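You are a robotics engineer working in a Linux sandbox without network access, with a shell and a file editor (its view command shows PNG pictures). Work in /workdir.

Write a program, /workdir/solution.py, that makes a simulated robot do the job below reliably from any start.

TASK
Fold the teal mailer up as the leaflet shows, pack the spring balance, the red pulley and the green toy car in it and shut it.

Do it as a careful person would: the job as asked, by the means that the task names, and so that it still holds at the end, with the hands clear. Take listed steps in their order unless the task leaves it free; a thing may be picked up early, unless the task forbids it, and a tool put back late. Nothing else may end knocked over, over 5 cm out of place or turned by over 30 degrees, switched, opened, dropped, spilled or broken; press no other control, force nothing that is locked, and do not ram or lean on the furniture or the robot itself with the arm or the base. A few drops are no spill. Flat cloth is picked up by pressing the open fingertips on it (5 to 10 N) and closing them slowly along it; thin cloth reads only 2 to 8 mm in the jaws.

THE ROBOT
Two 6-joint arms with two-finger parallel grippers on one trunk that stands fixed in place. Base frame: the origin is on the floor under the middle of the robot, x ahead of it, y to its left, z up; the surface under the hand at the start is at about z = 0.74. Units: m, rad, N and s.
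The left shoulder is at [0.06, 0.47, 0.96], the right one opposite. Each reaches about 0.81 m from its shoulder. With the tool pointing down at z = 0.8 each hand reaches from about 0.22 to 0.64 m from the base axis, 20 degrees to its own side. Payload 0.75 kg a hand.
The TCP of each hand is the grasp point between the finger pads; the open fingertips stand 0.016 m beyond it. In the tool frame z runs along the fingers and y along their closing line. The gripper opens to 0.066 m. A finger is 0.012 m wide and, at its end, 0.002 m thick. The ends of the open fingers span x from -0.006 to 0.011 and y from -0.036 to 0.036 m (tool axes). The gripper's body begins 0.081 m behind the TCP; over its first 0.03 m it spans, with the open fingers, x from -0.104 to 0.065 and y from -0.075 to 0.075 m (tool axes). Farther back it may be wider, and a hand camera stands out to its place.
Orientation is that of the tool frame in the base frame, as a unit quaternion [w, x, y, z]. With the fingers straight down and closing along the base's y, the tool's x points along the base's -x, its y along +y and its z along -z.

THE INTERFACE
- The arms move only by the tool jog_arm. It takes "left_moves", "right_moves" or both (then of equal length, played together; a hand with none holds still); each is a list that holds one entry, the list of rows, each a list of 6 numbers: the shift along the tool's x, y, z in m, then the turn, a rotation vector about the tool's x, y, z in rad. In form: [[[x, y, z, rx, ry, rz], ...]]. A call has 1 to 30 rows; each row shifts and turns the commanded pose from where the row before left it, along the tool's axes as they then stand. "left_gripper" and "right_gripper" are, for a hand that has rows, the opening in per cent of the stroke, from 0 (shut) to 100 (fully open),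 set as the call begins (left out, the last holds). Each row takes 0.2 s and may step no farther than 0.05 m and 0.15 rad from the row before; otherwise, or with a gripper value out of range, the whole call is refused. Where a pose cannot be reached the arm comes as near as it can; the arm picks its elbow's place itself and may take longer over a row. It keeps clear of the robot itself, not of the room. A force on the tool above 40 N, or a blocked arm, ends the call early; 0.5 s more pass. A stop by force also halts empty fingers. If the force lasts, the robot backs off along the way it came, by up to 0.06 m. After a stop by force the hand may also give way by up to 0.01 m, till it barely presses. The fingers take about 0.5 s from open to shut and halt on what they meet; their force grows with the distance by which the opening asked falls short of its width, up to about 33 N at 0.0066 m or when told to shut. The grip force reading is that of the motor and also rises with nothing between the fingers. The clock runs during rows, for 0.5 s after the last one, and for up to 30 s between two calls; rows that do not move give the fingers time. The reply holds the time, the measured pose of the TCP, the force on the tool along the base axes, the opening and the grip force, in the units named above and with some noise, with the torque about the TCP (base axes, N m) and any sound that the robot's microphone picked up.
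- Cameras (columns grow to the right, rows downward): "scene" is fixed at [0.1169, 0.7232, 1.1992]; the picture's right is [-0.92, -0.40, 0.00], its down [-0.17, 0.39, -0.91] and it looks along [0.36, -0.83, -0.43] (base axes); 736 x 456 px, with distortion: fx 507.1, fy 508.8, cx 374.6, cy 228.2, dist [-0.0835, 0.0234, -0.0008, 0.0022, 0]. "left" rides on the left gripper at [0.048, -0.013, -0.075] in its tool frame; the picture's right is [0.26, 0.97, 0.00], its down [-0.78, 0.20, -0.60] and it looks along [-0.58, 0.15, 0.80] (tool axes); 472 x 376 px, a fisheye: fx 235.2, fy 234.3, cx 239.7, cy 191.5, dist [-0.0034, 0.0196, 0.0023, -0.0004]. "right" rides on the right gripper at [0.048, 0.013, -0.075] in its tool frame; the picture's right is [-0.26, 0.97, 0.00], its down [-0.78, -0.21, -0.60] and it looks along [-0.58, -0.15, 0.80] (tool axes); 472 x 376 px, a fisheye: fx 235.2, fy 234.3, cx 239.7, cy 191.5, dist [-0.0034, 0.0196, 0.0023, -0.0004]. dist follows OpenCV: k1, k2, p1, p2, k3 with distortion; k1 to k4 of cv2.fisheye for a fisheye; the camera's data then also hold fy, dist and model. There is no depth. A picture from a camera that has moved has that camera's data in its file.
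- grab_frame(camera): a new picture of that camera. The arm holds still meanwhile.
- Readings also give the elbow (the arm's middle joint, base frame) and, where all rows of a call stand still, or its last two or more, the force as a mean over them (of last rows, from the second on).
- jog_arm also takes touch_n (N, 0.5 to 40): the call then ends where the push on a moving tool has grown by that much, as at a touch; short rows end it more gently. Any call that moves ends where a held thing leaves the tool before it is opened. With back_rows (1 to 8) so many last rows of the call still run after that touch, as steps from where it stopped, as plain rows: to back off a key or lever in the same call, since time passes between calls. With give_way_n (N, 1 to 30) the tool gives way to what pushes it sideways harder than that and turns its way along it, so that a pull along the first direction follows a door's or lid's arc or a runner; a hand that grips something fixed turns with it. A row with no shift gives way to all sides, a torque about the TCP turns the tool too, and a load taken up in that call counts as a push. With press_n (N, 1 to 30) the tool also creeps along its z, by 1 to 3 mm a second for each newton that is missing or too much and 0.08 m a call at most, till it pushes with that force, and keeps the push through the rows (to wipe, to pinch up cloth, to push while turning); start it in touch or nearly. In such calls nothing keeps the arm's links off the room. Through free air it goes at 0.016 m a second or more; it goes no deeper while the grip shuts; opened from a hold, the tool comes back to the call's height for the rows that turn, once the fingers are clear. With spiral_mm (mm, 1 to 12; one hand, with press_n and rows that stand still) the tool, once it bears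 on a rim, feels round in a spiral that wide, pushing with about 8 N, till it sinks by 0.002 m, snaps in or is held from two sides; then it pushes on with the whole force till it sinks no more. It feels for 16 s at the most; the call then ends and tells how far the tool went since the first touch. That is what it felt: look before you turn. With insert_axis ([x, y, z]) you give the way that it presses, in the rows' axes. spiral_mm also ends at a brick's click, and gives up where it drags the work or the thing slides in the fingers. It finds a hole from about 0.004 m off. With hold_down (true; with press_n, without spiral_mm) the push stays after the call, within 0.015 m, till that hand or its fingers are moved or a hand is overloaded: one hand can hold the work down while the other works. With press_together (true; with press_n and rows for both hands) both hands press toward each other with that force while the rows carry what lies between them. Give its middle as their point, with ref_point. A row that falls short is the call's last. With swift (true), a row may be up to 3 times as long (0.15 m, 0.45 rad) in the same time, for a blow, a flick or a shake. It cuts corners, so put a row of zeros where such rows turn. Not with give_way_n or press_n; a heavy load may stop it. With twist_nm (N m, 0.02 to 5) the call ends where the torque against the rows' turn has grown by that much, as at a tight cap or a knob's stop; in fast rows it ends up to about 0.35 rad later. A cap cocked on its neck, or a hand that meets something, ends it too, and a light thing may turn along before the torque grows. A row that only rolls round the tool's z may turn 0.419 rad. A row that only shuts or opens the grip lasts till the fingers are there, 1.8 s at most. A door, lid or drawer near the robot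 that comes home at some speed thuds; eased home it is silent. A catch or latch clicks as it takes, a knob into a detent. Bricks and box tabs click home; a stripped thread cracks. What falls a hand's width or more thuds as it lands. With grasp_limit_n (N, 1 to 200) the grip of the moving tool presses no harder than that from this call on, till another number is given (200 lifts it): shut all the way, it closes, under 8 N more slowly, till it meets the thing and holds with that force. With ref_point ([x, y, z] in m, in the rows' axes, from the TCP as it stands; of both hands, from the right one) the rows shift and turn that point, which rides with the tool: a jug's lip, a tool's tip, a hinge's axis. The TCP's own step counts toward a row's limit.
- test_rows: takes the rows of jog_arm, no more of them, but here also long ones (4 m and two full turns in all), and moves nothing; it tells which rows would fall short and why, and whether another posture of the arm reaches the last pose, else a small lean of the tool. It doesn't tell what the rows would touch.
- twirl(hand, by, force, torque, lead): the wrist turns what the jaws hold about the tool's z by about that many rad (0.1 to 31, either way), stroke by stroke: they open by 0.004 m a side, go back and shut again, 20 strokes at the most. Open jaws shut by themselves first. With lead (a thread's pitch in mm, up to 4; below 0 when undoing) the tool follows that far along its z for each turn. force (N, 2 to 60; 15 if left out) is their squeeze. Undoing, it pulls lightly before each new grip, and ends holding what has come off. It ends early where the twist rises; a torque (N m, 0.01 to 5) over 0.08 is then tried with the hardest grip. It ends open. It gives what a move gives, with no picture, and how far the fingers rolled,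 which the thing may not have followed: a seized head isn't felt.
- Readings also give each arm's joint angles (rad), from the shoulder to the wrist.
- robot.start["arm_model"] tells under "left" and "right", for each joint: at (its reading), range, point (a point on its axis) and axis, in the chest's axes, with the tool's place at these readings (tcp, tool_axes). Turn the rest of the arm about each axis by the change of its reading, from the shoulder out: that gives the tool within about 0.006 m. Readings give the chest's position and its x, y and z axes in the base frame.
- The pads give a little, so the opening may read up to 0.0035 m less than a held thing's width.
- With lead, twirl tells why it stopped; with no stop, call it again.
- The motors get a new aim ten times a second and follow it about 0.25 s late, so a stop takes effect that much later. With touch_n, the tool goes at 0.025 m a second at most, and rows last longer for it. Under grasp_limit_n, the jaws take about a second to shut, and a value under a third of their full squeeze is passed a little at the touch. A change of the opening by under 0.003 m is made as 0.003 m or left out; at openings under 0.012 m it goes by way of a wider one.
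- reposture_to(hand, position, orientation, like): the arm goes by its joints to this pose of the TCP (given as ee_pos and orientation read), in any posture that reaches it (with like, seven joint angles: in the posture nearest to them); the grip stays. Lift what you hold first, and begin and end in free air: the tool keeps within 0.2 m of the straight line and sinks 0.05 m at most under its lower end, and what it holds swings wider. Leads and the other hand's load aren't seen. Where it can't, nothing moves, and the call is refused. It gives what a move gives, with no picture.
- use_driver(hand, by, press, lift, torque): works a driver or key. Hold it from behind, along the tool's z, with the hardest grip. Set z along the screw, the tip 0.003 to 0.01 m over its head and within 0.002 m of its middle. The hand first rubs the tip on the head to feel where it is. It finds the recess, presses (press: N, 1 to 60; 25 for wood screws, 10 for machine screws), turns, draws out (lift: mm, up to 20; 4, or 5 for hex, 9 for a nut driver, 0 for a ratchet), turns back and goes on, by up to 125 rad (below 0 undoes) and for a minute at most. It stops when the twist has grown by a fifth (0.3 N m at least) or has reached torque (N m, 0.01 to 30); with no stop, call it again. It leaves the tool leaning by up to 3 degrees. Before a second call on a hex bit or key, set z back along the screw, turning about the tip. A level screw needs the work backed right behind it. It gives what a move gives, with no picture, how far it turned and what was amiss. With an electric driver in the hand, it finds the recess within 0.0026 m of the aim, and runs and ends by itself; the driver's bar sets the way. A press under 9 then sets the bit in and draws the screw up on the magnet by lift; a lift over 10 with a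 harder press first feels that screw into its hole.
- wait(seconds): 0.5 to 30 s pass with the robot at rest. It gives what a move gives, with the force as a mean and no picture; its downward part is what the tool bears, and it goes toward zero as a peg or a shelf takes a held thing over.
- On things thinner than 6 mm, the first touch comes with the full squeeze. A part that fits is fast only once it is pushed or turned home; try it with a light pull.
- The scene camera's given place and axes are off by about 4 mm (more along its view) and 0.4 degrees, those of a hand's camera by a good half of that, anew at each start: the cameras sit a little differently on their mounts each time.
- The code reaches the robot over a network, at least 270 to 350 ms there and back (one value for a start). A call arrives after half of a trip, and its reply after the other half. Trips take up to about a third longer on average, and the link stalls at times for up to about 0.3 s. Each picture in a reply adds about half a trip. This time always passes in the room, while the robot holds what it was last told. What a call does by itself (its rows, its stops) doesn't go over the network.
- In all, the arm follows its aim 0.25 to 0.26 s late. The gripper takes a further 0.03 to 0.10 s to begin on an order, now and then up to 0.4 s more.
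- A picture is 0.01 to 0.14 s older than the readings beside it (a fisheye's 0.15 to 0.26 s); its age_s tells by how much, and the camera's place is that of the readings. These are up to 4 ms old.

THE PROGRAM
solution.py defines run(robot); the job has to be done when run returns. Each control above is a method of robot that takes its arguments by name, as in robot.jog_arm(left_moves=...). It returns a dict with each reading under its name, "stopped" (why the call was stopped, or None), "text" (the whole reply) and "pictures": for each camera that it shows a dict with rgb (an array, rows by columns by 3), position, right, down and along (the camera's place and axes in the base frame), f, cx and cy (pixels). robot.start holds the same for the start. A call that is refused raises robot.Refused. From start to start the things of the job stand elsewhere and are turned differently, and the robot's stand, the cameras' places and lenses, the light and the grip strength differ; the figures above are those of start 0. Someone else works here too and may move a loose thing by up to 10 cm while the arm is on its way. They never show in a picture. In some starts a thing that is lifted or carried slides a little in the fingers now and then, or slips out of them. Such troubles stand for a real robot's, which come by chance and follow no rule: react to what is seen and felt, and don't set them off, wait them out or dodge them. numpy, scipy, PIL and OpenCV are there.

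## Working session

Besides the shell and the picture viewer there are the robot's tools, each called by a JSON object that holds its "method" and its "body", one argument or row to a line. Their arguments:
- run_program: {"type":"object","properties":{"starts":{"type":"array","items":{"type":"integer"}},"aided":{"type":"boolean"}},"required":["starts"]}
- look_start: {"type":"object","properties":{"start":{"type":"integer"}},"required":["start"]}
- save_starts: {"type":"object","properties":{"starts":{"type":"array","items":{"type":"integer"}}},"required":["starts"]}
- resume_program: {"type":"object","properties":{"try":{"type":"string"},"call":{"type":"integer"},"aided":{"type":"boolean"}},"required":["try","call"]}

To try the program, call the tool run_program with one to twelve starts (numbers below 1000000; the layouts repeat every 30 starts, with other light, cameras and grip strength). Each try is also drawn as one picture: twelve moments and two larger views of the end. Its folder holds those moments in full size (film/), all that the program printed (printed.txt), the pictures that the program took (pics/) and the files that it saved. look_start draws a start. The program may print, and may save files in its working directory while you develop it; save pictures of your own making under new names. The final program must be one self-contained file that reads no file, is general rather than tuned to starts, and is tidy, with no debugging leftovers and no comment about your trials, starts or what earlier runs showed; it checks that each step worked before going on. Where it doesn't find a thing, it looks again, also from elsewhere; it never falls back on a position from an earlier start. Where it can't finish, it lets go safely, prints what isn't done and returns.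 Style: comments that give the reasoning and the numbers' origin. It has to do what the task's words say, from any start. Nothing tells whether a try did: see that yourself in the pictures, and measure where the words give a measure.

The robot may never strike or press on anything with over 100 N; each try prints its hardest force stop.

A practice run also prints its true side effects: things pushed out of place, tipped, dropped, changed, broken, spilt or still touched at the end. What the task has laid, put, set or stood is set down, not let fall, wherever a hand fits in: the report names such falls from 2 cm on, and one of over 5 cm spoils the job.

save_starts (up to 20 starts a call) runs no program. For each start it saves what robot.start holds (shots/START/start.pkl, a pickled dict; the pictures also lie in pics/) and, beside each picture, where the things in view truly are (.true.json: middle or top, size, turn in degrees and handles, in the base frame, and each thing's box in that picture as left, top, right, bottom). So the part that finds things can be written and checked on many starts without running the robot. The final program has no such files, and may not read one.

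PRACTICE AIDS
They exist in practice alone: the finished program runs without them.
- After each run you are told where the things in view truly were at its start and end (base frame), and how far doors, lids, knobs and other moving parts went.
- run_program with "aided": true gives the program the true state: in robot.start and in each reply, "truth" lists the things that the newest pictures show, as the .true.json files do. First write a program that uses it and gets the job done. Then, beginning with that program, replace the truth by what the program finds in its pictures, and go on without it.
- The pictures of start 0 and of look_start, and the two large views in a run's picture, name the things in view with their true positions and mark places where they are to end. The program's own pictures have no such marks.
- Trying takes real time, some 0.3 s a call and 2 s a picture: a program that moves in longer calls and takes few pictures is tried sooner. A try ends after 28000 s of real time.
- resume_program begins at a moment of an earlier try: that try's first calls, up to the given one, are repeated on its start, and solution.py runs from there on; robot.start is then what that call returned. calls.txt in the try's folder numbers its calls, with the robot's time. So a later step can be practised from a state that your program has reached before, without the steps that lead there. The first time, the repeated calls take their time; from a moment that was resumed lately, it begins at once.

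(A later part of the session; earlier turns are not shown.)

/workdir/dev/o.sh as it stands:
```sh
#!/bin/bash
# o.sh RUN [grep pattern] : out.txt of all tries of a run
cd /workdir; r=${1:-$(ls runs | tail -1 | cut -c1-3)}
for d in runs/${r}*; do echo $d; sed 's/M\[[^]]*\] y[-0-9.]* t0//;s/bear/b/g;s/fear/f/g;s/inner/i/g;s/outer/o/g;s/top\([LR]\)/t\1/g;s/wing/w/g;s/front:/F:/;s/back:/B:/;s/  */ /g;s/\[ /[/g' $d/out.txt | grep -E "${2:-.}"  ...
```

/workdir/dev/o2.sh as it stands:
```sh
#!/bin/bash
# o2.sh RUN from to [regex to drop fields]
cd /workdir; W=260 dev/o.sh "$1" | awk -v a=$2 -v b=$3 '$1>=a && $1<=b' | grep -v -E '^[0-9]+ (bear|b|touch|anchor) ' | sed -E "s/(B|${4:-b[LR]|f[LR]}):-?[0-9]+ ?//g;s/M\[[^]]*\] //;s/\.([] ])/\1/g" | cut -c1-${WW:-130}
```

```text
start 15: the program ran to its end; ended at 1727 s after 825 calls; force stops 0; side effects: none; picture: runs/063_start15/film.png
truly, at the start (base frame, m): teal mailer middle [0.367, 0.167, 0.741], turned -80.0 degrees; spring balance middle [0.381, -0.239, 0.77], turned 33.0 degrees; teal mailer inside top [0.371, 0.168, 0.743], turned -80.0 degrees; red pulley middle [0.341, -0.182, 0.77], turned 33.0 degrees; green toy car middle [0.417, -0.299, 0.774], turned 33.0 degrees; teal mailer back wall middle [0.45, 0.181, 0.741], turned to -0.0 degrees (shut 90.0, open 0.0); teal mailer right outer wall middle [0.387, 0.051, 0.741], turned to -0.0 degrees (shut 90.0, open 0.0); teal mailer right back ear middle [0.466, 0.073, 0.741], turned to 0.0 degrees (shut 90.0, open 0.0); teal mailer front wall middle [0.285, 0.153, 0.741], turned to 0.0 degrees (shut 90.0, open 0.0); teal mailer right wall top middle [0.392, 0.018, 0.741], turned to 0.0 degrees (shut 90.0, open 0.0); teal mailer right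 front ear middle [0.304, 0.046, 0.741], turned to -0.0 degrees (shut 90.0, open 0.0); teal mailer right inner wall middle [0.398, -0.014, 0.741], turned to 0.0 degrees (shut 90.0, open 0.0); teal mailer lid middle [0.53, 0.194, 0.741], turned to -0.0 degrees (shut 90.0, open 0.0); teal mailer right lid wing middle [0.547, 0.097, 0.741], turned to 0.0 degrees (shut 90.0, open 0.0); teal mailer left outer wall middle [0.348, 0.283, 0.741], turned to -0.0 degrees (shut 90.0, open 0.0); teal mailer left back ear middle [0.43, 0.288, 0.741], turned to 0.0 degrees (shut 90.0, open 0.0)
truly, at the end (base frame, m): teal mailer left wall top middle [0.355, 0.155, 0.801], turned to 89.2 degrees (shut 90.0, open 0.0); teal mailer right wall top middle [0.345, -0.015, 0.801], turned to 89.5 degrees (shut 90.0, open 0.0); teal mailer left lid wing middle [0.355, 0.146, 0.777], turned to 92.7 degrees (shut 90.0, open 0.0); teal mailer left outer wall middle [0.355, 0.159, 0.771], turned to 89.5 degrees (shut 90.0, open 0.0); teal mailer left inner wall middle [0.355, 0.152, 0.772], turned to 90.1 degrees (shut 90.0, open 0.0); teal mailer right lid wing middle [0.346, -0.005, 0.777], turned to 92.7 degrees (shut 90.0, open 0.0); teal mailer right outer wall middle [0.345, -0.018, 0.771], turned to 89.5 degrees (shut 90.0, open 0.0); teal mailer right inner wall middle [0.345, -0.011, 0.772], turned to 89.8 degrees (shut 90.0, open 0.0); teal mailer lid middle [0.35, 0.07, 0.798], turned to 91.2 degrees (shut 90.0, open 0.0); teal mailer back wall middle [0.403, 0.067, 0.771], turned to 91.3 degrees (shut 90.0, open 0.0); teal mailer tuck flap middle [0.299, 0.073, 0.77], turned to 88.3 degrees (shut 90.0, open 0.0); teal mailer front wall middle [0.296, 0.074, 0.771], turned to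 89.1 degrees (shut 90.0, open 0.0); goods board middle [0.379, -0.241, 0.754], turned 33.0 degrees; mailer leaflet middle [0.769, 0.145, 0.873], turned -95.0 degrees
truly, parts that move: teal mailer back wall turns from 90 (shut) to 0 (open) degrees: -0 at the start, -0 to 91.3 on the way, 91.3 at the end; teal mailer right outer wall turns from 90 (shut) to 0 (open) degrees: -0 at the start, -7.2 to 92.5 on the way, 89.5 at the end; teal mailer right back ear turns from 90 (shut) to 0 (open) degrees: 0 at the start, -8.7 to 149.4 on the way, 90 at the end; teal mailer front wall turns from 90 (shut) to 0 (open) degrees: 0 at the start, 0 to 139.5 on the way, 89.1 at the end; teal mailer right wall top turns from 90 (shut) to 0 (open) degrees: 0 at the start, -0.5 to 90.7 on the way, 89.5 at the end; teal mailer right front ear turns from 90 (shut) to 0 (open) degrees: -0 at the start, -6.7 to 137.6 on the way, 89.5 at the end; teal mailer right inner wall turns from 90 (shut) to 0 (open) degrees: 0 at the start, 0 to 111.5 on the way, 89.8 at the end; teal mailer lid turns from 90 (shut) to 0 (open) degrees: -0 at the start, -63.2 to 91.3 on the way, 91.2 at the end

start 16: the program ran to its end; ended at 1669 s after 768 calls; force stops 0; side effects: none; picture: runs/063_start16/film.png
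truly, at the start (base frame, m): teal mailer middle [0.276, 0.056, 0.741], turned -73.0 degrees; spring balance middle [0.413, -0.29, 0.77], turned 172.0 degrees; teal mailer inside top [0.279, 0.057, 0.743], turned -73.0 degrees; red pulley middle [0.406, -0.36, 0.77], turned 172.0 degrees; green toy car middle [0.426, -0.221, 0.774], turned 172.0 degrees; goods board middle [0.416, -0.29, 0.754], turned 172.0 degrees; green car front right wheel middle [0.404, -0.208, 0.768], turned to 0.0 degrees (shut 0.0, open 360.0); green car rear right wheel middle [0.45, -0.214, 0.768], turned to 0.0 degrees (shut 0.0, open 360.0); teal mailer back wall middle [0.356, 0.081, 0.741], turned to -0.0 degrees (shut 90.0, open 0.0); teal mailer right outer wall middle [0.31, -0.057, 0.741], turned to -0.0 degrees (shut 90.0, open 0.0); teal mailer front wall middle [0.196, 0.032, 0.741], turned to 0.0 degrees (shut 90.0, open 0.0); teal mailer right back ear middle [0.386, -0.024, 0.741], turned to 0.0 degrees (shut 90.0, open 0.0); teal mailer right front ear middle [0.229, -0.072, 0.741], turned to -0.0 degrees (shut 90.0, open 0.0); teal mailer right wall top middle [0.32, -0.088, 0.741], turned to 0.0 degrees (shut 90.0, open 0.0); teal mailer left outer wall middle [0.241, 0.169, 0.741], turned to -0.0 degrees (shut 90.0, open 0.0); teal mailer right inner wall middle [0.329, -0.119, 0.741], turned to 0.0 degrees (shut 90.0, open 0.0)
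truly, at the end (base frame, m): teal mailer left wall top middle [0.344, 0.165, 0.801], turned to 87.7 degrees (shut 90.0, open 0.0); teal mailer right wall top middle [0.344, -0.005, 0.801], turned to 88.2 degrees (shut 90.0, open 0.0); teal mailer left lid wing middle [0.345, 0.156, 0.777], turned to 92.4 degrees (shut 90.0, open 0.0); teal mailer left outer wall middle [0.344, 0.169, 0.771], turned to 89.5 degrees (shut 90.0, open 0.0); teal mailer left inner wall middle [0.344, 0.161, 0.772], turned to 91.6 degrees (shut 90.0, open 0.0); teal mailer right lid wing middle [0.344, 0.004, 0.777], turned to 92.5 degrees (shut 90.0, open 0.0); teal mailer right outer wall middle [0.344, -0.009, 0.771], turned to 89.5 degrees (shut 90.0, open 0.0); teal mailer right inner wall middle [0.344, -0.001, 0.772], turned to 91.1 degrees (shut 90.0, open 0.0); teal mailer lid middle [0.344, 0.08, 0.798], turned to 91.3 degrees (shut 90.0, open 0.0); teal mailer back wall middle [0.397, 0.08, 0.771], turned to 91.2 degrees (shut 90.0, open 0.0); teal mailer front wall middle [0.29, 0.08, 0.771], turned to 89.2 degrees (shut 90.0, open 0.0); goods board middle [0.416, -0.29, 0.754], turned 172.0 degrees; mailer leaflet middle [0.725, 0.128, 0.873], turned -76.0 degrees
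truly, parts that move: green car front right wheel turns from 0 (shut) to 360 (open) degrees: 0 at the start, -0.3 to 43.3 on the way, 43.3 at the end; green car rear right wheel turns from 0 (shut) to 360 (open) degrees: 0 at the start, -0.3 to 43.5 on the way, 43.5 at the end; teal mailer back wall turns from 90 (shut) to 0 (open) degrees: -0 at the start, -0.5 to 91.3 on the way, 91.2 at the end; teal mailer right outer wall turns from 90 (shut) to 0 (open) degrees: -0 at the start, -5.5 to 92.1 on the way, 89.5 at the end; teal mailer front wall turns from 90 (shut) to 0 (open) degrees: 0 at the start, 0 to 141 on the way, 89.2 at the end; teal mailer right back ear turns from 90 (shut) to 0 (open) degrees: 0 at the start, -9 to 150.5 on the way, 89.5 at the end; teal mailer right front ear turns from 90 (shut) to 0 (open) degrees: -0 at the start, -9.3 to 140.3 on the way, 89.5 at the end; teal mailer right wall top turns from 90 (shut) to 0 (open) degrees: 0 at the start, -0.5 to 90.3 on the way, 88.2 at the end

start 17: the program ran to its end; ended at 1905 s after 918 calls; force stops 0; side effects: none; picture: runs/063_start17/film.png
truly, at the start (base frame, m): teal mailer middle [0.307, 0.064, 0.741], turned -108.0 degrees; spring balance middle [0.427, -0.243, 0.77], turned -105.0 degrees; teal mailer inside top [0.311, 0.063, 0.743], turned -108.0 degrees; red pulley middle [0.495, -0.26, 0.77], turned -105.0 degrees; green toy car middle [0.36, -0.222, 0.774], turned -105.0 degrees; goods board middle [0.427, -0.241, 0.754], turned -105.0 degrees; green car front left wheel middle [0.363, -0.247, 0.768], turned to 0.0 degrees (shut 0.0, open 360.0); green car rear left wheel middle [0.376, -0.203, 0.768], turned to 0.0 degrees (shut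 0.0, open 360.0); teal mailer front wall middle [0.228, 0.091, 0.741], turned to 0.0 degrees (shut 90.0, open 0.0); teal mailer right outer wall middle [0.27, -0.048, 0.741], turned to -0.0 degrees (shut 90.0, open 0.0); teal mailer back wall middle [0.386, 0.038, 0.741], turned to -0.0 degrees (shut 90.0, open 0.0); teal mailer right front ear middle [0.195, -0.013, 0.741], turned to -0.0 degrees (shut 90.0, open 0.0); teal mailer right wall top middle [0.259, -0.079, 0.741], turned to 0.0 degrees (shut 90.0, open 0.0); teal mailer right back ear middle [0.351, -0.065, 0.741], turned to 0.0 degrees (shut 90.0, open 0.0); teal mailer left outer wall middle [0.344, 0.176, 0.741], turned to -0.0 degrees (shut 90.0, open 0.0); teal mailer right lid wing middle [0.433, -0.081, 0.741], turned to 0.0 degrees (shut 90.0, open 0.0)
truly, at the end (base frame, m): teal mailer middle [0.367, 0.074, 0.741], turned -92.0 degrees; teal mailer left lid wing middle [0.366, 0.151, 0.813], turned to 90.6 degrees (shut 90.0, open 0.0); teal mailer right lid wing middle [0.362, -0.002, 0.813], turned to 92.1 degrees (shut 90.0, open 0.0); teal mailer left wall top middle [0.37, 0.16, 0.801], turned to 90.0 degrees (shut 90.0, open 0.0); teal mailer right wall top middle [0.365, -0.011, 0.801], turned to 87.7 degrees (shut 90.0, open 0.0); teal mailer tuck flap middle [0.308, 0.076, 0.856], turned to 42.9 degrees (shut 90.0, open 0.0); teal mailer lid middle [0.377, 0.074, 0.83], turned to 54.0 degrees (shut 90.0, open 0.0); teal mailer left outer wall middle [0.37, 0.163, 0.771], turned to 89.5 degrees (shut 90.0, open 0.0); teal mailer right outer wall middle [0.365, -0.014, 0.771], turned to 89.5 degrees (shut 90.0, open 0.0); teal mailer right inner wall middle [0.365, -0.007, 0.772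], turned to 91.6 degrees (shut 90.0, open 0.0); teal mailer back wall middle [0.42, 0.073, 0.771], turned to 91.2 degrees (shut 90.0, open 0.0); teal mailer front wall middle [0.313, 0.076, 0.771], turned to 90.8 degrees (shut 90.0, open 0.0); goods board middle [0.427, -0.241, 0.754], turned -105.0 degrees; mailer leaflet middle [0.783, 0.018, 0.873], turned -80.0 degrees
truly, parts that move: green car front left wheel turns from 0 (shut) to 360 (open) degrees: 0 at the start, 0 to 133.5 on the way, 133.5 at the end; green car rear left wheel turns from 0 (shut) to 360 (open) degrees: 0 at the start, 0 to 0 on the way, 0 at the end; teal mailer front wall turns from 90 (shut) to 0 (open) degrees: 0 at the start, -0.1 to 140.4 on the way, 90.8 at the end; teal mailer right outer wall turns from 90 (shut) to 0 (open) degrees: -0 at the start, -8.3 to 93.4 on the way, 89.5 at the end; teal mailer back wall turns from 90 (shut) to 0 (open) degrees: -0 at the start, -0 to 91.3 on the way, 91.2 at the end; teal mailer right front ear turns from 90 (shut) to 0 (open) degrees: -0 at the start, -8.3 to 137.2 on the way, 89.5 at the end; teal mailer right wall top turns from 90 (shut) to 0 (open) degrees: 0 at the start, -0.4 to 90.3 on the way, 87.7 at the end; teal mailer right back ear turns from 90 (shut) to 0 (open) degrees: 0 at the start, -8.9 to 148.9 on the way, 89.5 at the end
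Error work:884 < shut:1007 < stages:1071 < main:1086 < run:1043 <run_path>.Stuck: shut

start 18: the program ran to its end; ended at 733 s after 334 calls; force stops 0; side effects: none; picture: runs/063_start18/film.png
truly, at the start (base frame, m): teal mailer middle [0.361, 0.218, 0.741], turned -105.0 degrees; spring balance middle [0.391, -0.142, 0.77], turned -35.0 degrees; teal mailer inside top [0.365, 0.217, 0.743], turned -105.0 degrees; red pulley middle [0.429, -0.083, 0.77], turned -35.0 degrees; green toy car middle [0.349, -0.198, 0.774], turned -35.0 degrees; green car rear left wheel middle [0.336, -0.177, 0.768], turned to 0.0 degrees (shut 0.0, open 360.0); goods board middle [0.388, -0.14, 0.754], turned -35.0 degrees; green car front left wheel middle [0.374, -0.203, 0.768], turned to 0.0 degrees (shut 0.0, open 360.0); teal mailer front wall middle [0.281, 0.24, 0.741], turned to 0.0 degrees (shut 90.0, open 0.0); teal mailer back wall middle [0.442, 0.197, 0.741], turned to -0.0 degrees (shut 90.0, open 0.0); teal mailer left outer wall middle [0.392, 0.332, 0.741], turned to -0.0 degrees (shut 90.0, open 0.0); teal mailer right inner wall middle [0.313, 0.042, 0.741], turned to 0.0 degrees (shut 90.0, open 0.0); teal mailer left front ear middle [0.31, 0.345, 0.741], turned to -0.0 degrees (shut 90.0, open 0.0); teal mailer right outer wall middle [0.33, 0.105, 0.741], turned to -0.0 degrees (shut 90.0, open 0.0); teal mailer right front ear middle [0.253, 0.135, 0.741], turned to -0.0 degrees (shut 90.0, open 0.0); teal mailer left back ear middle [0.469, 0.302, 0.741], turned to 0.0 degrees (shut 90.0, open 0.0)
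truly, at the end (base frame, m): teal mailer middle [0.352, 0.217, 0.741], turned -89.0 degrees; spring balance middle [0.394, -0.131, 0.77], turned -40.0 degrees; teal mailer inside top [0.356, 0.217, 0.743], turned -89.0 degrees; red pulley middle [0.437, -0.076, 0.77], turned -40.0 degrees; green toy car middle [0.347, -0.183, 0.774], turned -40.0 degrees; teal mailer left lid wing middle [0.419, 0.316, 0.852], turned to 1.3 degrees (shut 90.0, open 0.0); teal mailer right lid wing middle [0.423, 0.119, 0.852], turned to 0.8 degrees (shut 90.0, open 0.0); teal mailer tuck flap middle [0.431, 0.218, 0.929], turned to -0.0 degrees (shut 90.0, open 0.0); teal mailer lid middle [0.421, 0.218, 0.852], turned to 1.3 degrees (shut 90.0, open 0.0); teal mailer left back ear middle [0.385, 0.304, 0.773], turned to 85.6 degrees (shut 90.0, open 0.0); teal mailer right back ear middle [0.396, 0.115, 0.772], turned to 41.9 degrees (shut 90.0, open 0.0); teal mailer left front ear middle [0.313, 0.303, 0.774], turned to 85.5 degrees (shut 90.0, open 0.0); teal mailer right front ear middle [0.293, 0.107, 0.769], turned to -1.4 degrees (shut 90.0, open 0.0); teal mailer left wall top middle [0.349, 0.368, 0.742], turned to 0.0 degrees (shut 90.0, open 0.0); teal mailer right wall top middle [0.355, 0.066, 0.742], turned to -0.2 degrees (shut 90.0, open 0.0); teal mailer left outer wall middle [0.35, 0.335, 0.742], turned to 0.1 degrees (shut 90.0, open 0.0)
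truly, parts that move: green car rear left wheel turns from 0 (shut) to 360 (open) degrees: 0 at the start, 0 to 0 on the way, 0 at the end; green car front left wheel turns from 0 (shut) to 360 (open) degrees: 0 at the start, 0 to 0 on the way, 0 at the end; teal mailer front wall turns from 90 (shut) to 0 (open) degrees: 0 at the start, -0.1 to 138.9 on the way, 76.6 at the end; teal mailer back wall turns from 90 (shut) to 0 (open) degrees: -0 at the start, -0 to 89.7 on the way, 81.6 at the end; teal mailer left outer wall turns from 90 (shut) to 0 (open) degrees: -0 at the start, -0.1 to 1.1 on the way, 0.1 at the end; teal mailer right inner wall turns from 90 (shut) to 0 (open) degrees: 0 at the start, 0 to 2.5 on the way, 0.2 at the end; teal mailer left front ear turns from 90 (shut) to 0 (open) degrees: -0 at the start, -30.3 to 143.8 on the way, 85.5 at the end; teal mailer right outer wall turns from 90 (shut) to 0 (open) degrees: -0 at the start, -5.2 to 2.6 on the way, 0.1 at the end
Error work:884 < ears:897 < stages:1071 < main:1086 < run:1043 <run_path>.Stuck: bearR

start 19: the program ran to its end; ended at 1765 s after 818 calls; force stops 0; side effects: none; picture: runs/063_start19/film.png
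truly, at the start (base frame, m): teal mailer middle [0.303, 0.12, 0.741], turned -92.0 degrees; spring balance middle [0.375, -0.284, 0.77], turned -102.0 degrees; teal mailer inside top [0.307, 0.12, 0.743], turned -92.0 degrees; red pulley middle [0.444, -0.296, 0.77], turned -102.0 degrees; green toy car middle [0.307, -0.268, 0.774], turned -102.0 degrees; goods board middle [0.375, -0.282, 0.754], turned -102.0 degrees; green car front right wheel middle [0.292, -0.289, 0.768], turned to 0.0 degrees (shut 0.0, open 360.0); teal mailer right outer wall middle [0.298, 0.002, 0.741], turned to -0.0 degrees (shut 90.0, open 0.0); teal mailer right front ear middle [0.217, 0.015, 0.741], turned to -0.0 degrees (shut 90.0, open 0.0); teal mailer right wall top middle [0.297, -0.031, 0.741], turned to 0.0 degrees (shut 90.0, open 0.0); teal mailer front wall middle [0.219, 0.123, 0.741], turned to -0.0 degrees (shut 90.0, open 0.0); teal mailer right back ear middle [0.381, 0.009, 0.741], turned to 0.0 degrees (shut 90.0, open 0.0); teal mailer right inner wall middle [0.296, -0.063, 0.741], turned to 0.0 degrees (shut 90.0, open 0.0); teal mailer back wall middle [0.386, 0.117, 0.741], turned to -0.0 degrees (shut 90.0, open 0.0); teal mailer right lid wing middle [0.465, 0.016, 0.741], turned to 0.0 degrees (shut 90.0, open 0.0); teal mailer left outer wall middle [0.307, 0.238, 0.741], turned to -0.0 degrees (shut 90.0, open 0.0)
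truly, at the end (base frame, m): teal mailer middle [0.36, 0.078, 0.741], turned -94.0 degrees; teal mailer left wall top middle [0.366, 0.163, 0.801], turned to 89.0 degrees (shut 90.0, open 0.0); teal mailer right wall top middle [0.354, -0.007, 0.801], turned to 89.0 degrees (shut 90.0, open 0.0); teal mailer left lid wing middle [0.366, 0.154, 0.777], turned to 92.8 degrees (shut 90.0, open 0.0); teal mailer left outer wall middle [0.366, 0.166, 0.771], turned to 89.5 degrees (shut 90.0, open 0.0); teal mailer left inner wall middle [0.365, 0.159, 0.772], turned to 90.3 degrees (shut 90.0, open 0.0); teal mailer right lid wing middle [0.356, 0.001, 0.777], turned to 89.0 degrees (shut 90.0, open 0.0); teal mailer right outer wall middle [0.354, -0.01, 0.771], turned to 89.5 degrees (shut 90.0, open 0.0); teal mailer right inner wall middle [0.355, -0.003, 0.772], turned to 90.3 degrees (shut 90.0, open 0.0); teal mailer lid middle [0.36, 0.078, 0.798], turned to 91.2 degrees (shut 90.0, open 0.0); teal mailer back wall middle [0.413, 0.075, 0.771], turned to 91.3 degrees (shut 90.0, open 0.0); teal mailer tuck flap middle [0.309, 0.081, 0.77], turned to 88.3 degrees (shut 90.0, open 0.0); teal mailer front wall middle [0.306, 0.082, 0.771], turned to 89.1 degrees (shut 90.0, open 0.0); goods board middle [0.375, -0.282, 0.754], turned -102.0 degrees; mailer leaflet middle [0.764, 0.174, 0.873], turned -80.0 degrees
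truly, parts that move: green car front right wheel turns from 0 (shut) to 360 (open) degrees: 0 at the start, 0 to 5.9 on the way, 5.9 at the end; teal mailer right outer wall turns from 90 (shut) to 0 (open) degrees: -0 at the start, -7.3 to 92.6 on the way, 89.5 at the end; teal mailer right front ear turns from 90 (shut) to 0 (open) degrees: -0 at the start, -7.9 to 141.4 on the way, 89.5 at the end; teal mailer right wall top turns from 90 (shut) to 0 (open) degrees: 0 at the start, -0.5 to 90.7 on the way, 89 at the end; teal mailer front wall turns from 90 (shut) to 0 (open) degrees: -0 at the start, -0 to 140.3 on the way, 89.1 at the end; teal mailer right back ear turns from 90 (shut) to 0 (open) degrees: 0 at the start, -10.1 to 149 on the way, 89.5 at the end; teal mailer right inner wall turns from 90 (shut) to 0 (open) degrees: 0 at the start, 0 to 111.1 on the way, 90.3 at the end; teal mailer back wall turns from 90 (shut) to 0 (open) degrees: -0 at the start, -0.1 to 91.3 on the way, 91.3 at the end

start 20: the program ran to its end; ended at 1700 s after 807 calls; force stops 0; side effects: none; picture: runs/063_start20/film.png
truly, at the start (base frame, m): teal mailer middle [0.38, 0.157, 0.741], turned -83.0 degrees; spring balance middle [0.417, -0.223, 0.77], turned 91.0 degrees; teal mailer inside top [0.384, 0.157, 0.743], turned -83.0 degrees; red pulley middle [0.347, -0.226, 0.77], turned 91.0 degrees; green toy car middle [0.487, -0.225, 0.774], turned 91.0 degrees; goods board middle [0.417, -0.226, 0.754], turned 91.0 degrees; teal mailer right inner wall middle [0.401, -0.025, 0.741], turned to 0.0 degrees (shut 90.0, open 0.0); teal mailer right wall top middle [0.397, 0.007, 0.741], turned to 0.0 degrees (shut 90.0, open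 0.0); teal mailer front wall middle [0.297, 0.147, 0.741], turned to 0.0 degrees (shut 90.0, open 0.0); teal mailer right outer wall middle [0.394, 0.039, 0.741], turned to -0.0 degrees (shut 90.0, open 0.0); teal mailer right front ear middle [0.311, 0.039, 0.741], turned to -0.0 degrees (shut 90.0, open 0.0); teal mailer left front ear middle [0.286, 0.255, 0.741], turned to -0.0 degrees (shut 90.0, open 0.0); teal mailer back wall middle [0.463, 0.166, 0.741], turned to -0.0 degrees (shut 90.0, open 0.0); teal mailer right back ear middle [0.474, 0.058, 0.741], turned to 0.0 degrees (shut 90.0, open 0.0); teal mailer left outer wall middle [0.366, 0.274, 0.741], turned to -0.0 degrees (shut 90.0, open 0.0); teal mailer left wall top middle [0.362, 0.307, 0.741], turned to 0.0 degrees (shut 90.0, open 0.0)
truly, at the end (base frame, m): teal mailer left wall top middle [0.344, 0.164, 0.801], turned to 88.2 degrees (shut 90.0, open 0.0); teal mailer right wall top middle [0.346, -0.007, 0.801], turned to 87.1 degrees (shut 90.0, open 0.0); teal mailer left lid wing middle [0.345, 0.156, 0.777], turned to 89.1 degrees (shut 90.0, open 0.0); teal mailer left outer wall middle [0.344, 0.167, 0.771], turned to 89.5 degrees (shut 90.0, open 0.0); teal mailer left inner wall middle [0.344, 0.16, 0.772], turned to 91.1 degrees (shut 90.0, open 0.0); teal mailer left front ear middle [0.313, 0.163, 0.77], turned to 89.5 degrees (shut 90.0, open 0.0); teal mailer right lid wing middle [0.347, 0.002, 0.777], turned to 91.4 degrees (shut 90.0, open 0.0); teal mailer right outer wall middle [0.346, -0.01, 0.771], turned to 89.5 degrees (shut 90.0, open 0.0); teal mailer lid middle [0.346, 0.078, 0.798], turned to 91.5 degrees (shut 90.0, open 0.0); teal mailer right inner wall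 middle [0.346, -0.003, 0.772], turned to 92.1 degrees (shut 90.0, open 0.0); teal mailer back wall middle [0.398, 0.079, 0.771], turned to 91.0 degrees (shut 90.0, open 0.0); teal mailer tuck flap middle [0.294, 0.078, 0.77], turned to 88.1 degrees (shut 90.0, open 0.0); teal mailer front wall middle [0.291, 0.078, 0.771], turned to 89.4 degrees (shut 90.0, open 0.0); goods board middle [0.417, -0.226, 0.754], turned 91.0 degrees
truly, parts that move: teal mailer right inner wall turns from 90 (shut) to 0 (open) degrees: 0 at the start, 0 to 111.3 on the way, 92.1 at the end; teal mailer right wall top turns from 90 (shut) to 0 (open) degrees: 0 at the start, -0.9 to 89.7 on the way, 87.1 at the end; teal mailer front wall turns from 90 (shut) to 0 (open) degrees: 0 at the start, 0 to 140.6 on the way, 89.4 at the end; teal mailer right outer wall turns from 90 (shut) to 0 (open) degrees: -0 at the start, -6.3 to 92.3 on the way, 89.5 at the end; teal mailer right front ear turns from 90 (shut) to 0 (open) degrees: -0 at the start, -8.7 to 138.4 on the way, 89.5 at the end; teal mailer left front ear turns from 90 (shut) to 0 (open) degrees: -0 at the start, -30 to 144.1 on the way, 89.5 at the end; teal mailer back wall turns from 90 (shut) to 0 (open) degrees: -0 at the start, -0.6 to 91.3 on the way, 91 at the end; teal mailer right back ear turns from 90 (shut) to 0 (open) degrees: 0 at the start, -7.7 to 144.6 on the way, 89.5 at the end
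```

```bash
cd /workdir
for s in 1 3 6 10 11 12 15 16 17 18 19 20; do echo "== $s: $(grep -E 'setback|tight|stopped|recentred|Error' runs/063_start$s/out.txt | cut -c1-70 | tr '\n' ';')"; done; for s in 6 17 1; do n=$(grep 'OBS swing' runs/063_start$s/out.txt | tail -1 | cut -d' ' -f1); dev/o2.sh 063_start$s'/.' $n 9999 '[bfiot][LR]' | head -24; done
```

```text
== 1: 438    ! stopped in row 1 (left hand): the held thing left the tool; t;439    ! stopped in row 1 (left hand): the held thing left the tool; t;
== 3: 313    ! stopped in row 3 (right hand): the held thing left the tool; ;474 tight route left 17 19;558 tight route left 16 19;
== 6: 341 OBS recentred 1250/1320 moved 7 2 2.2 topR:35/42 innerR:19/10;383    ! stopped in row 1 (right hand): the held thing left the tool; ;477    ! stopped in row 1 (left hand): the held thing left the tool; t;816 OBS recentred 992/1028 moved -3 5 1.0;Error work:884 < shut:1007 < stages:1071 < main:1086 < run:1043 <run_p;
== 10: 484 tight route left 16 19;620 tight route right 16 19;
== 11: 334    ! stopped in row 3 (right hand): the held thing left the tool; ;
== 12: 314    ! stopped in row 1 (right hand): the held thing left the tool; ;556 tight route right 15 18;695 setback green toy car no grasp;707 setback green toy car no grasp;
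== 15: 367 OBS recentred 1333/1348 moved 2 1 1.2 topR:34/41 innerR:19/10;627 tight route right 16 19;
== 16: 438    ! stopped in row 1 (left hand): the held thing left the tool; t;
== 17: 373 OBS recentred 1237/1318 moved 3 -4 -0.6 topR:-8/-0;439 OBS recentred 1242/1295 moved 7 3 1.5 fearR:76/82;479    ! stopped in row 3 (right hand): the held thing left the tool; ;722 tight route left 17 19;Error work:884 < shut:1007 < stages:1071 < main:1086 < run:1043 <run_p;
== 18: 294 setback bearR out of reach;321 setback bearR out of reach;Error work:884 < ears:897 < stages:1071 < main:1086 < run:1043 <run_pa;
== 19: 218 OBS recentred 1163/1246 moved 9 -2 -4.1;383    ! stopped in row 1 (right hand): the held thing left the tool; ;614 tight route right 15 19;631 tight route left 17 19;
== 20: 341 OBS recentred 1296/1339 moved 3 6 1.1 topR:34/43 innerR:21/12;sed: can't read runs/063_start6/.*/out.txt: No such file or directory
sed: can't read runs/063_start17/.*/out.txt: No such file or directory
sed: can't read runs/063_start1/.*/out.txt: No such file or directory
```

```bash
cd /workdir; sed -i 's|for d in runs/${r}\*; do|for d in $(ls -d runs/${r} 2>/dev/null \|\| ls -d runs/${r}*); do|' dev/o.sh; for s in 6 17 1; do n=$(grep 'OBS swing' runs/063_start$s/out.txt | tail -1 | cut -d' ' -f1); echo == $s; dev/o2.sh 063_start$s $n 9999 'F|[bfiot][LR]' | head -22; done
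```

```text
== 6
788 OBS sw 548/566 moved -16 1 7.0 ERR -0.5 -3.2 -0.6 lid:3/4 tuck:34/30 /85
798 OBS released 963/992 moved 1 1 0.6 /85
800 at r at[-23.6 -87 44.1] e[-3.6 -2.2 -1.9] F[-3 -5 2] g35.8/0 lid:4 tuck:30 wL:94 wR:94
803 pinch r at[-20.8 -84.3 46.1] e[-0.8 0.5 0.1] F[2 4 0] g8.6/28 lid:4 tuck:30 wL:94 wR:94
804 hold r at[-21 -85.1 45.7] e[-1 -0.3 -0.3] F[2 2 12] g8.6/28 lid:4 tuck:30 wL:94 wR:94
806 OBS held 532/553 moved -0 -0 -0.6 ERR -0.1 -2.8 0.0
808 straighten r at[-32.5 -85 45.3] e[-2.1 2.1 -0.7] F[-1 -3 2] g8.6/28 lid:4 tuck:30 wL:94 wR:94
816 OBS recentred 992/1028 moved -3 5 1.0
828 OBS held 554/567 moved -0 -2 0.1 ERR 0.1 -2.7 0.0
833 fork75 l at[36.5 -5 173.4] e[-0.7 -0 0.5] F[-1 2 4] g39.0/0 lid:13 tuck:55 wL:94 wR:94
834 fork95 l at[34.2 -6.6 167 ] e[-2 -1.6 4.6] F[-1 1 10] g39.4/1 lid:16 tuck:67 wL:94 wR:94
835 fork107 l at[34.8 -6.7 164 ] e[-0.8 -1.7 7.8] F[-2 1 13] g35.0/2 lid:16 tuck:89 wL:94 wR:94
836 fork117 l at[33.3 -6.9 159.1] e[-1.5 -1.9 7.8] F[-4 3 16] g29.8/3 lid:19 tuck:114 wL:94 wR:94
837 in13 l at[16.5 -7.4 154.4] e[-3.7 -2.4 8.8] F[0 1 8] g29.4/1 lid:28 tuck:102 wL:94 wR:94
838 in23 l at[1.3 -8.1 143.3] e[-5.7 -3.1 6.1] F[1 -3 5] g29.3/1 lid:40 tuck:88 wL:94 wR:94
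839 in32 l at[-11 -7.8 129.4] e[-6.8 -2.8 2.4] F[0 -3 3] g29.4/2 lid:50 tuck:89 wL:94 wR:94
840 in42 l at[-20.3 -7.7 115.9] e[-7 -2.7 0.8] F[0 -3 2] g32.8/1 lid:60 tuck:82 wL:94 wR:94
841 in52 l at[-27.5 -7.4 101.6] e[-7.5 -2.4 -0.3] F[-2 0 4] g32.8/1 lid:68 tuck:78 wL:94 wR:94
842 in58 l at[-29.6 -7.5 92.9] e[-6.8 -2.5 -0.3] F[-2 0 4] g36.2/1 lid:74 tuck:76 wL:94 wR:94
843 in64 l at[-32 -7.1 83.4] e[-7.5 -2.1 -1 ] F[-2 -1 4] g36.0/1 lid:79 tuck:73 wL:94 wR:94
844 in70 l at[-32.7 -7.9 75.4] e[-7.7 -2.9 -0.1] F[-4 2 7] g39.4/1 lid:83 tuck:69 wL:94 wR:94
845 open l at[-38.8 1.5 78.5] e[2.8 1.5 -0.8] F[-1 3 2] g56.3/0 lid:73 tuck:58 wL:94 wR:94
== 17
881 OBS sw 509/570 moved 1 -1 -0.4 ERR 2.1 -1.9 0.5 /91 lid:3/13 tuck:62/54
886 fork75 l at[40.4 -3.4 171.5] e[0.5 1.6 -1.9] F[1 -1 2] g39.8/0 lid:13 tuck:54 wL:91 wR:92
887 fork95 l at[37.6 -5.4 163.6] e[-1.1 -0.4 0.5] F[0 -1 7] g39.8/0 lid:19 tuck:55 wL:91 wR:92
888 fork107 l at[36.1 -5.4 162.5] e[-1.8 -0.4 5.6] F[-2 2 16] g35.5/2 lid:24 tuck:55 wL:91 wR:92
889 fork117 l at[36.9 -5.8 163.4] e[-0.1 -0.8 11.5] F[-2 5 19] g29.2/2 lid:23 tuck:55 wL:91 wR:92
890 in12 l at[20.1 -5.8 158.6] e[-1.7 -0.8 12.3] F[0 2 10] g29.1/2 lid:31 tuck:55 wL:91 wR:92
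891 in22 l at[1.9 -7.1 143 ] e[-6.3 -2.1 4.9] F[1 -4 4] g28.7/1 lid:44 tuck:55 wL:91 wR:92
892 in32 l at[-9.6 -6.5 130.5] e[-6 -1.5 2.9] F[-1 -1 5] g29.1/2 lid:55 tuck:55 wL:91 wR:92
893 in42 l at[-19 -6.8 114.3] e[-5.9 -1.8 -1.1] F[0 -2 2] g32.1/1 lid:66 tuck:55 wL:91 wR:92
894 in52 l at[-21.9 -6.6 101.6] e[-1.9 -1.6 -0.2] F[0 -1 4] g34.8/0 lid:72 tuck:55 wL:91 wR:92
895 in58 l at[-24.6 -6.1 93.6] e[-1.8 -1.1 0.4] F[0 -2 4] g34.8/0 lid:77 tuck:55 wL:91 wR:92
896 in64 l at[-26.9 -6 84.5] e[-2.4 -1 0.1] F[0 -2 3] g37.7/0 lid:83 tuck:55 wL:91 wR:92
897 in70 l at[-27.3 -6.5 79.7] e[-2.2 -1.5 4.2] F[-3 3 10] g37.6/0 lid:86 tuck:40 wL:91 wR:92
898 open l at[-42.3 0.5 78.1] e[-0.7 0.5 -1.2] F[-3 5 1] g55.4/0 lid:76 tuck:49 wL:91 wR:92
905 lid78 l at[-43.9 -0.1 76.6] e[0.2 -0.1 -0.4] F[-3 4 2] g55.6/0 lid:80 tuck:52 wL:91 wR:92
906 lid84 l at[-44.1 0.1 73.9] e[1.1 0.1 0.5] F[-3 3 2] g55.6/0 lid:85 tuck:52 wL:91 wR:92
907 lid90 l at[-43.8 -0.2 73.8] e[1.6 -0.2 6 ] F[-4 7 10] g55.1/0 lid:86 tuck:45 wL:91 wR:92
912 pressed l at[-43 -1.9 75 ] e[2.4 -1.9 7.2] F[-2 4 -1] g55.4/0 lid:86 tuck:42 wL:91 wR:92
918 OBS shut 689/726 moved 4 4 -2.8 lid:53/54 tuck:46/43
918 == state end
== 1
735 OBS sw 596/622 moved 0 -0 -0.4 lid:12/14 tuck:58/55
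740 fork75 l at[19.9 -4.9 170.3] e[-2.1 0.1 2.3] F[0 0 3] g38.6/0 lid:16 tuck:67 wL:93 wR:90
741 fork95 l at[20.7 -5.6 160.1] e[-1.7 -0.6 2.5] F[-1 1 6] g38.9/1 lid:16 tuck:92 wL:93 wR:90
742 fork107 l at[21.2 -5.4 154.2] e[-1.4 -0.4 2.8] F[-3 2 8] g35.3/0 lid:18 tuck:108 wL:93 wR:90
743 fork117 l at[21.2 -6.1 148.9] e[-1.3 -1.1 2.3] F[-2 1 7] g29.4/1 lid:18 tuck:123 wL:93 wR:90
744 in21 l at[5 -7.6 140.9] e[-3.6 -2.6 2.5] F[2 -3 2] g29.4/1 lid:24 tuck:115 wL:93 wR:90
745 in31 l at[-6.4 -7.9 132.3] e[-3 -2.9 4.4] F[2 -2 3] g30.0/2 lid:32 tuck:114 wL:93 wR:90
746 in41 l at[-15.9 -8.8 119.4] e[-2.9 -3.8 3.8] F[2 -4 2] g30.7/3 lid:42 tuck:116 wL:93 wR:90
747 in52 l at[-25.3 -9.3 100.9] e[-5.3 -4.3 -0.9] F[-2 0 5] g31.7/4 lid:55 tuck:119 wL:93 wR:90
748 in58 l at[-28 -9.3 94.8] e[-5.3 -4.3 1.6] F[-2 1 6] g33.7/3 lid:59 tuck:116 wL:93 wR:90
749 in64 l at[-29.2 -9.5 84.4] e[-4.7 -4.5 0.1] F[0 0 3] g35.0/5 lid:66 tuck:118 wL:93 wR:90
750 in70 l at[-31.9 -10.3 75.2] e[-6.9 -5.3 -0.3] F[-4 2 5] g38.6/3 lid:73 tuck:111 wL:93 wR:90
751 open l at[-38.1 0.2 82.4] e[3.4 0.2 3.1] F[0 2 2] g56.1/2 lid:68 tuck:103 wL:93 wR:90
758 lid78 l at[-42.2 0.2 78.8] e[2 0.2 1.9] F[-1 2 2] g55.8/1 lid:76 tuck:101 wL:93 wR:90
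759 lid84 l at[-43.5 0.4 74.4] e[1.7 0.4 1 ] F[-2 3 2] g55.8/0 lid:83 tuck:96 wL:93 wR:90
760 lid90 l at[-43.9 0.5 68.9] e[1.5 0.5 1 ] F[-3 4 3] g55.4/0 lid:90 tuck:90 wL:93 wR:90
765 pressed l at[-44.3 -0.3 69.7] e[1.1 -0.3 1.9] F[4 -4 -3] g55.4/0 lid:91 tuck:88 wL:93 wR:90
771 OBS shut 792/813 moved -0 2 -0.2 lid:91/91 tuck:100/88
771 == state shut
771 == state end
```

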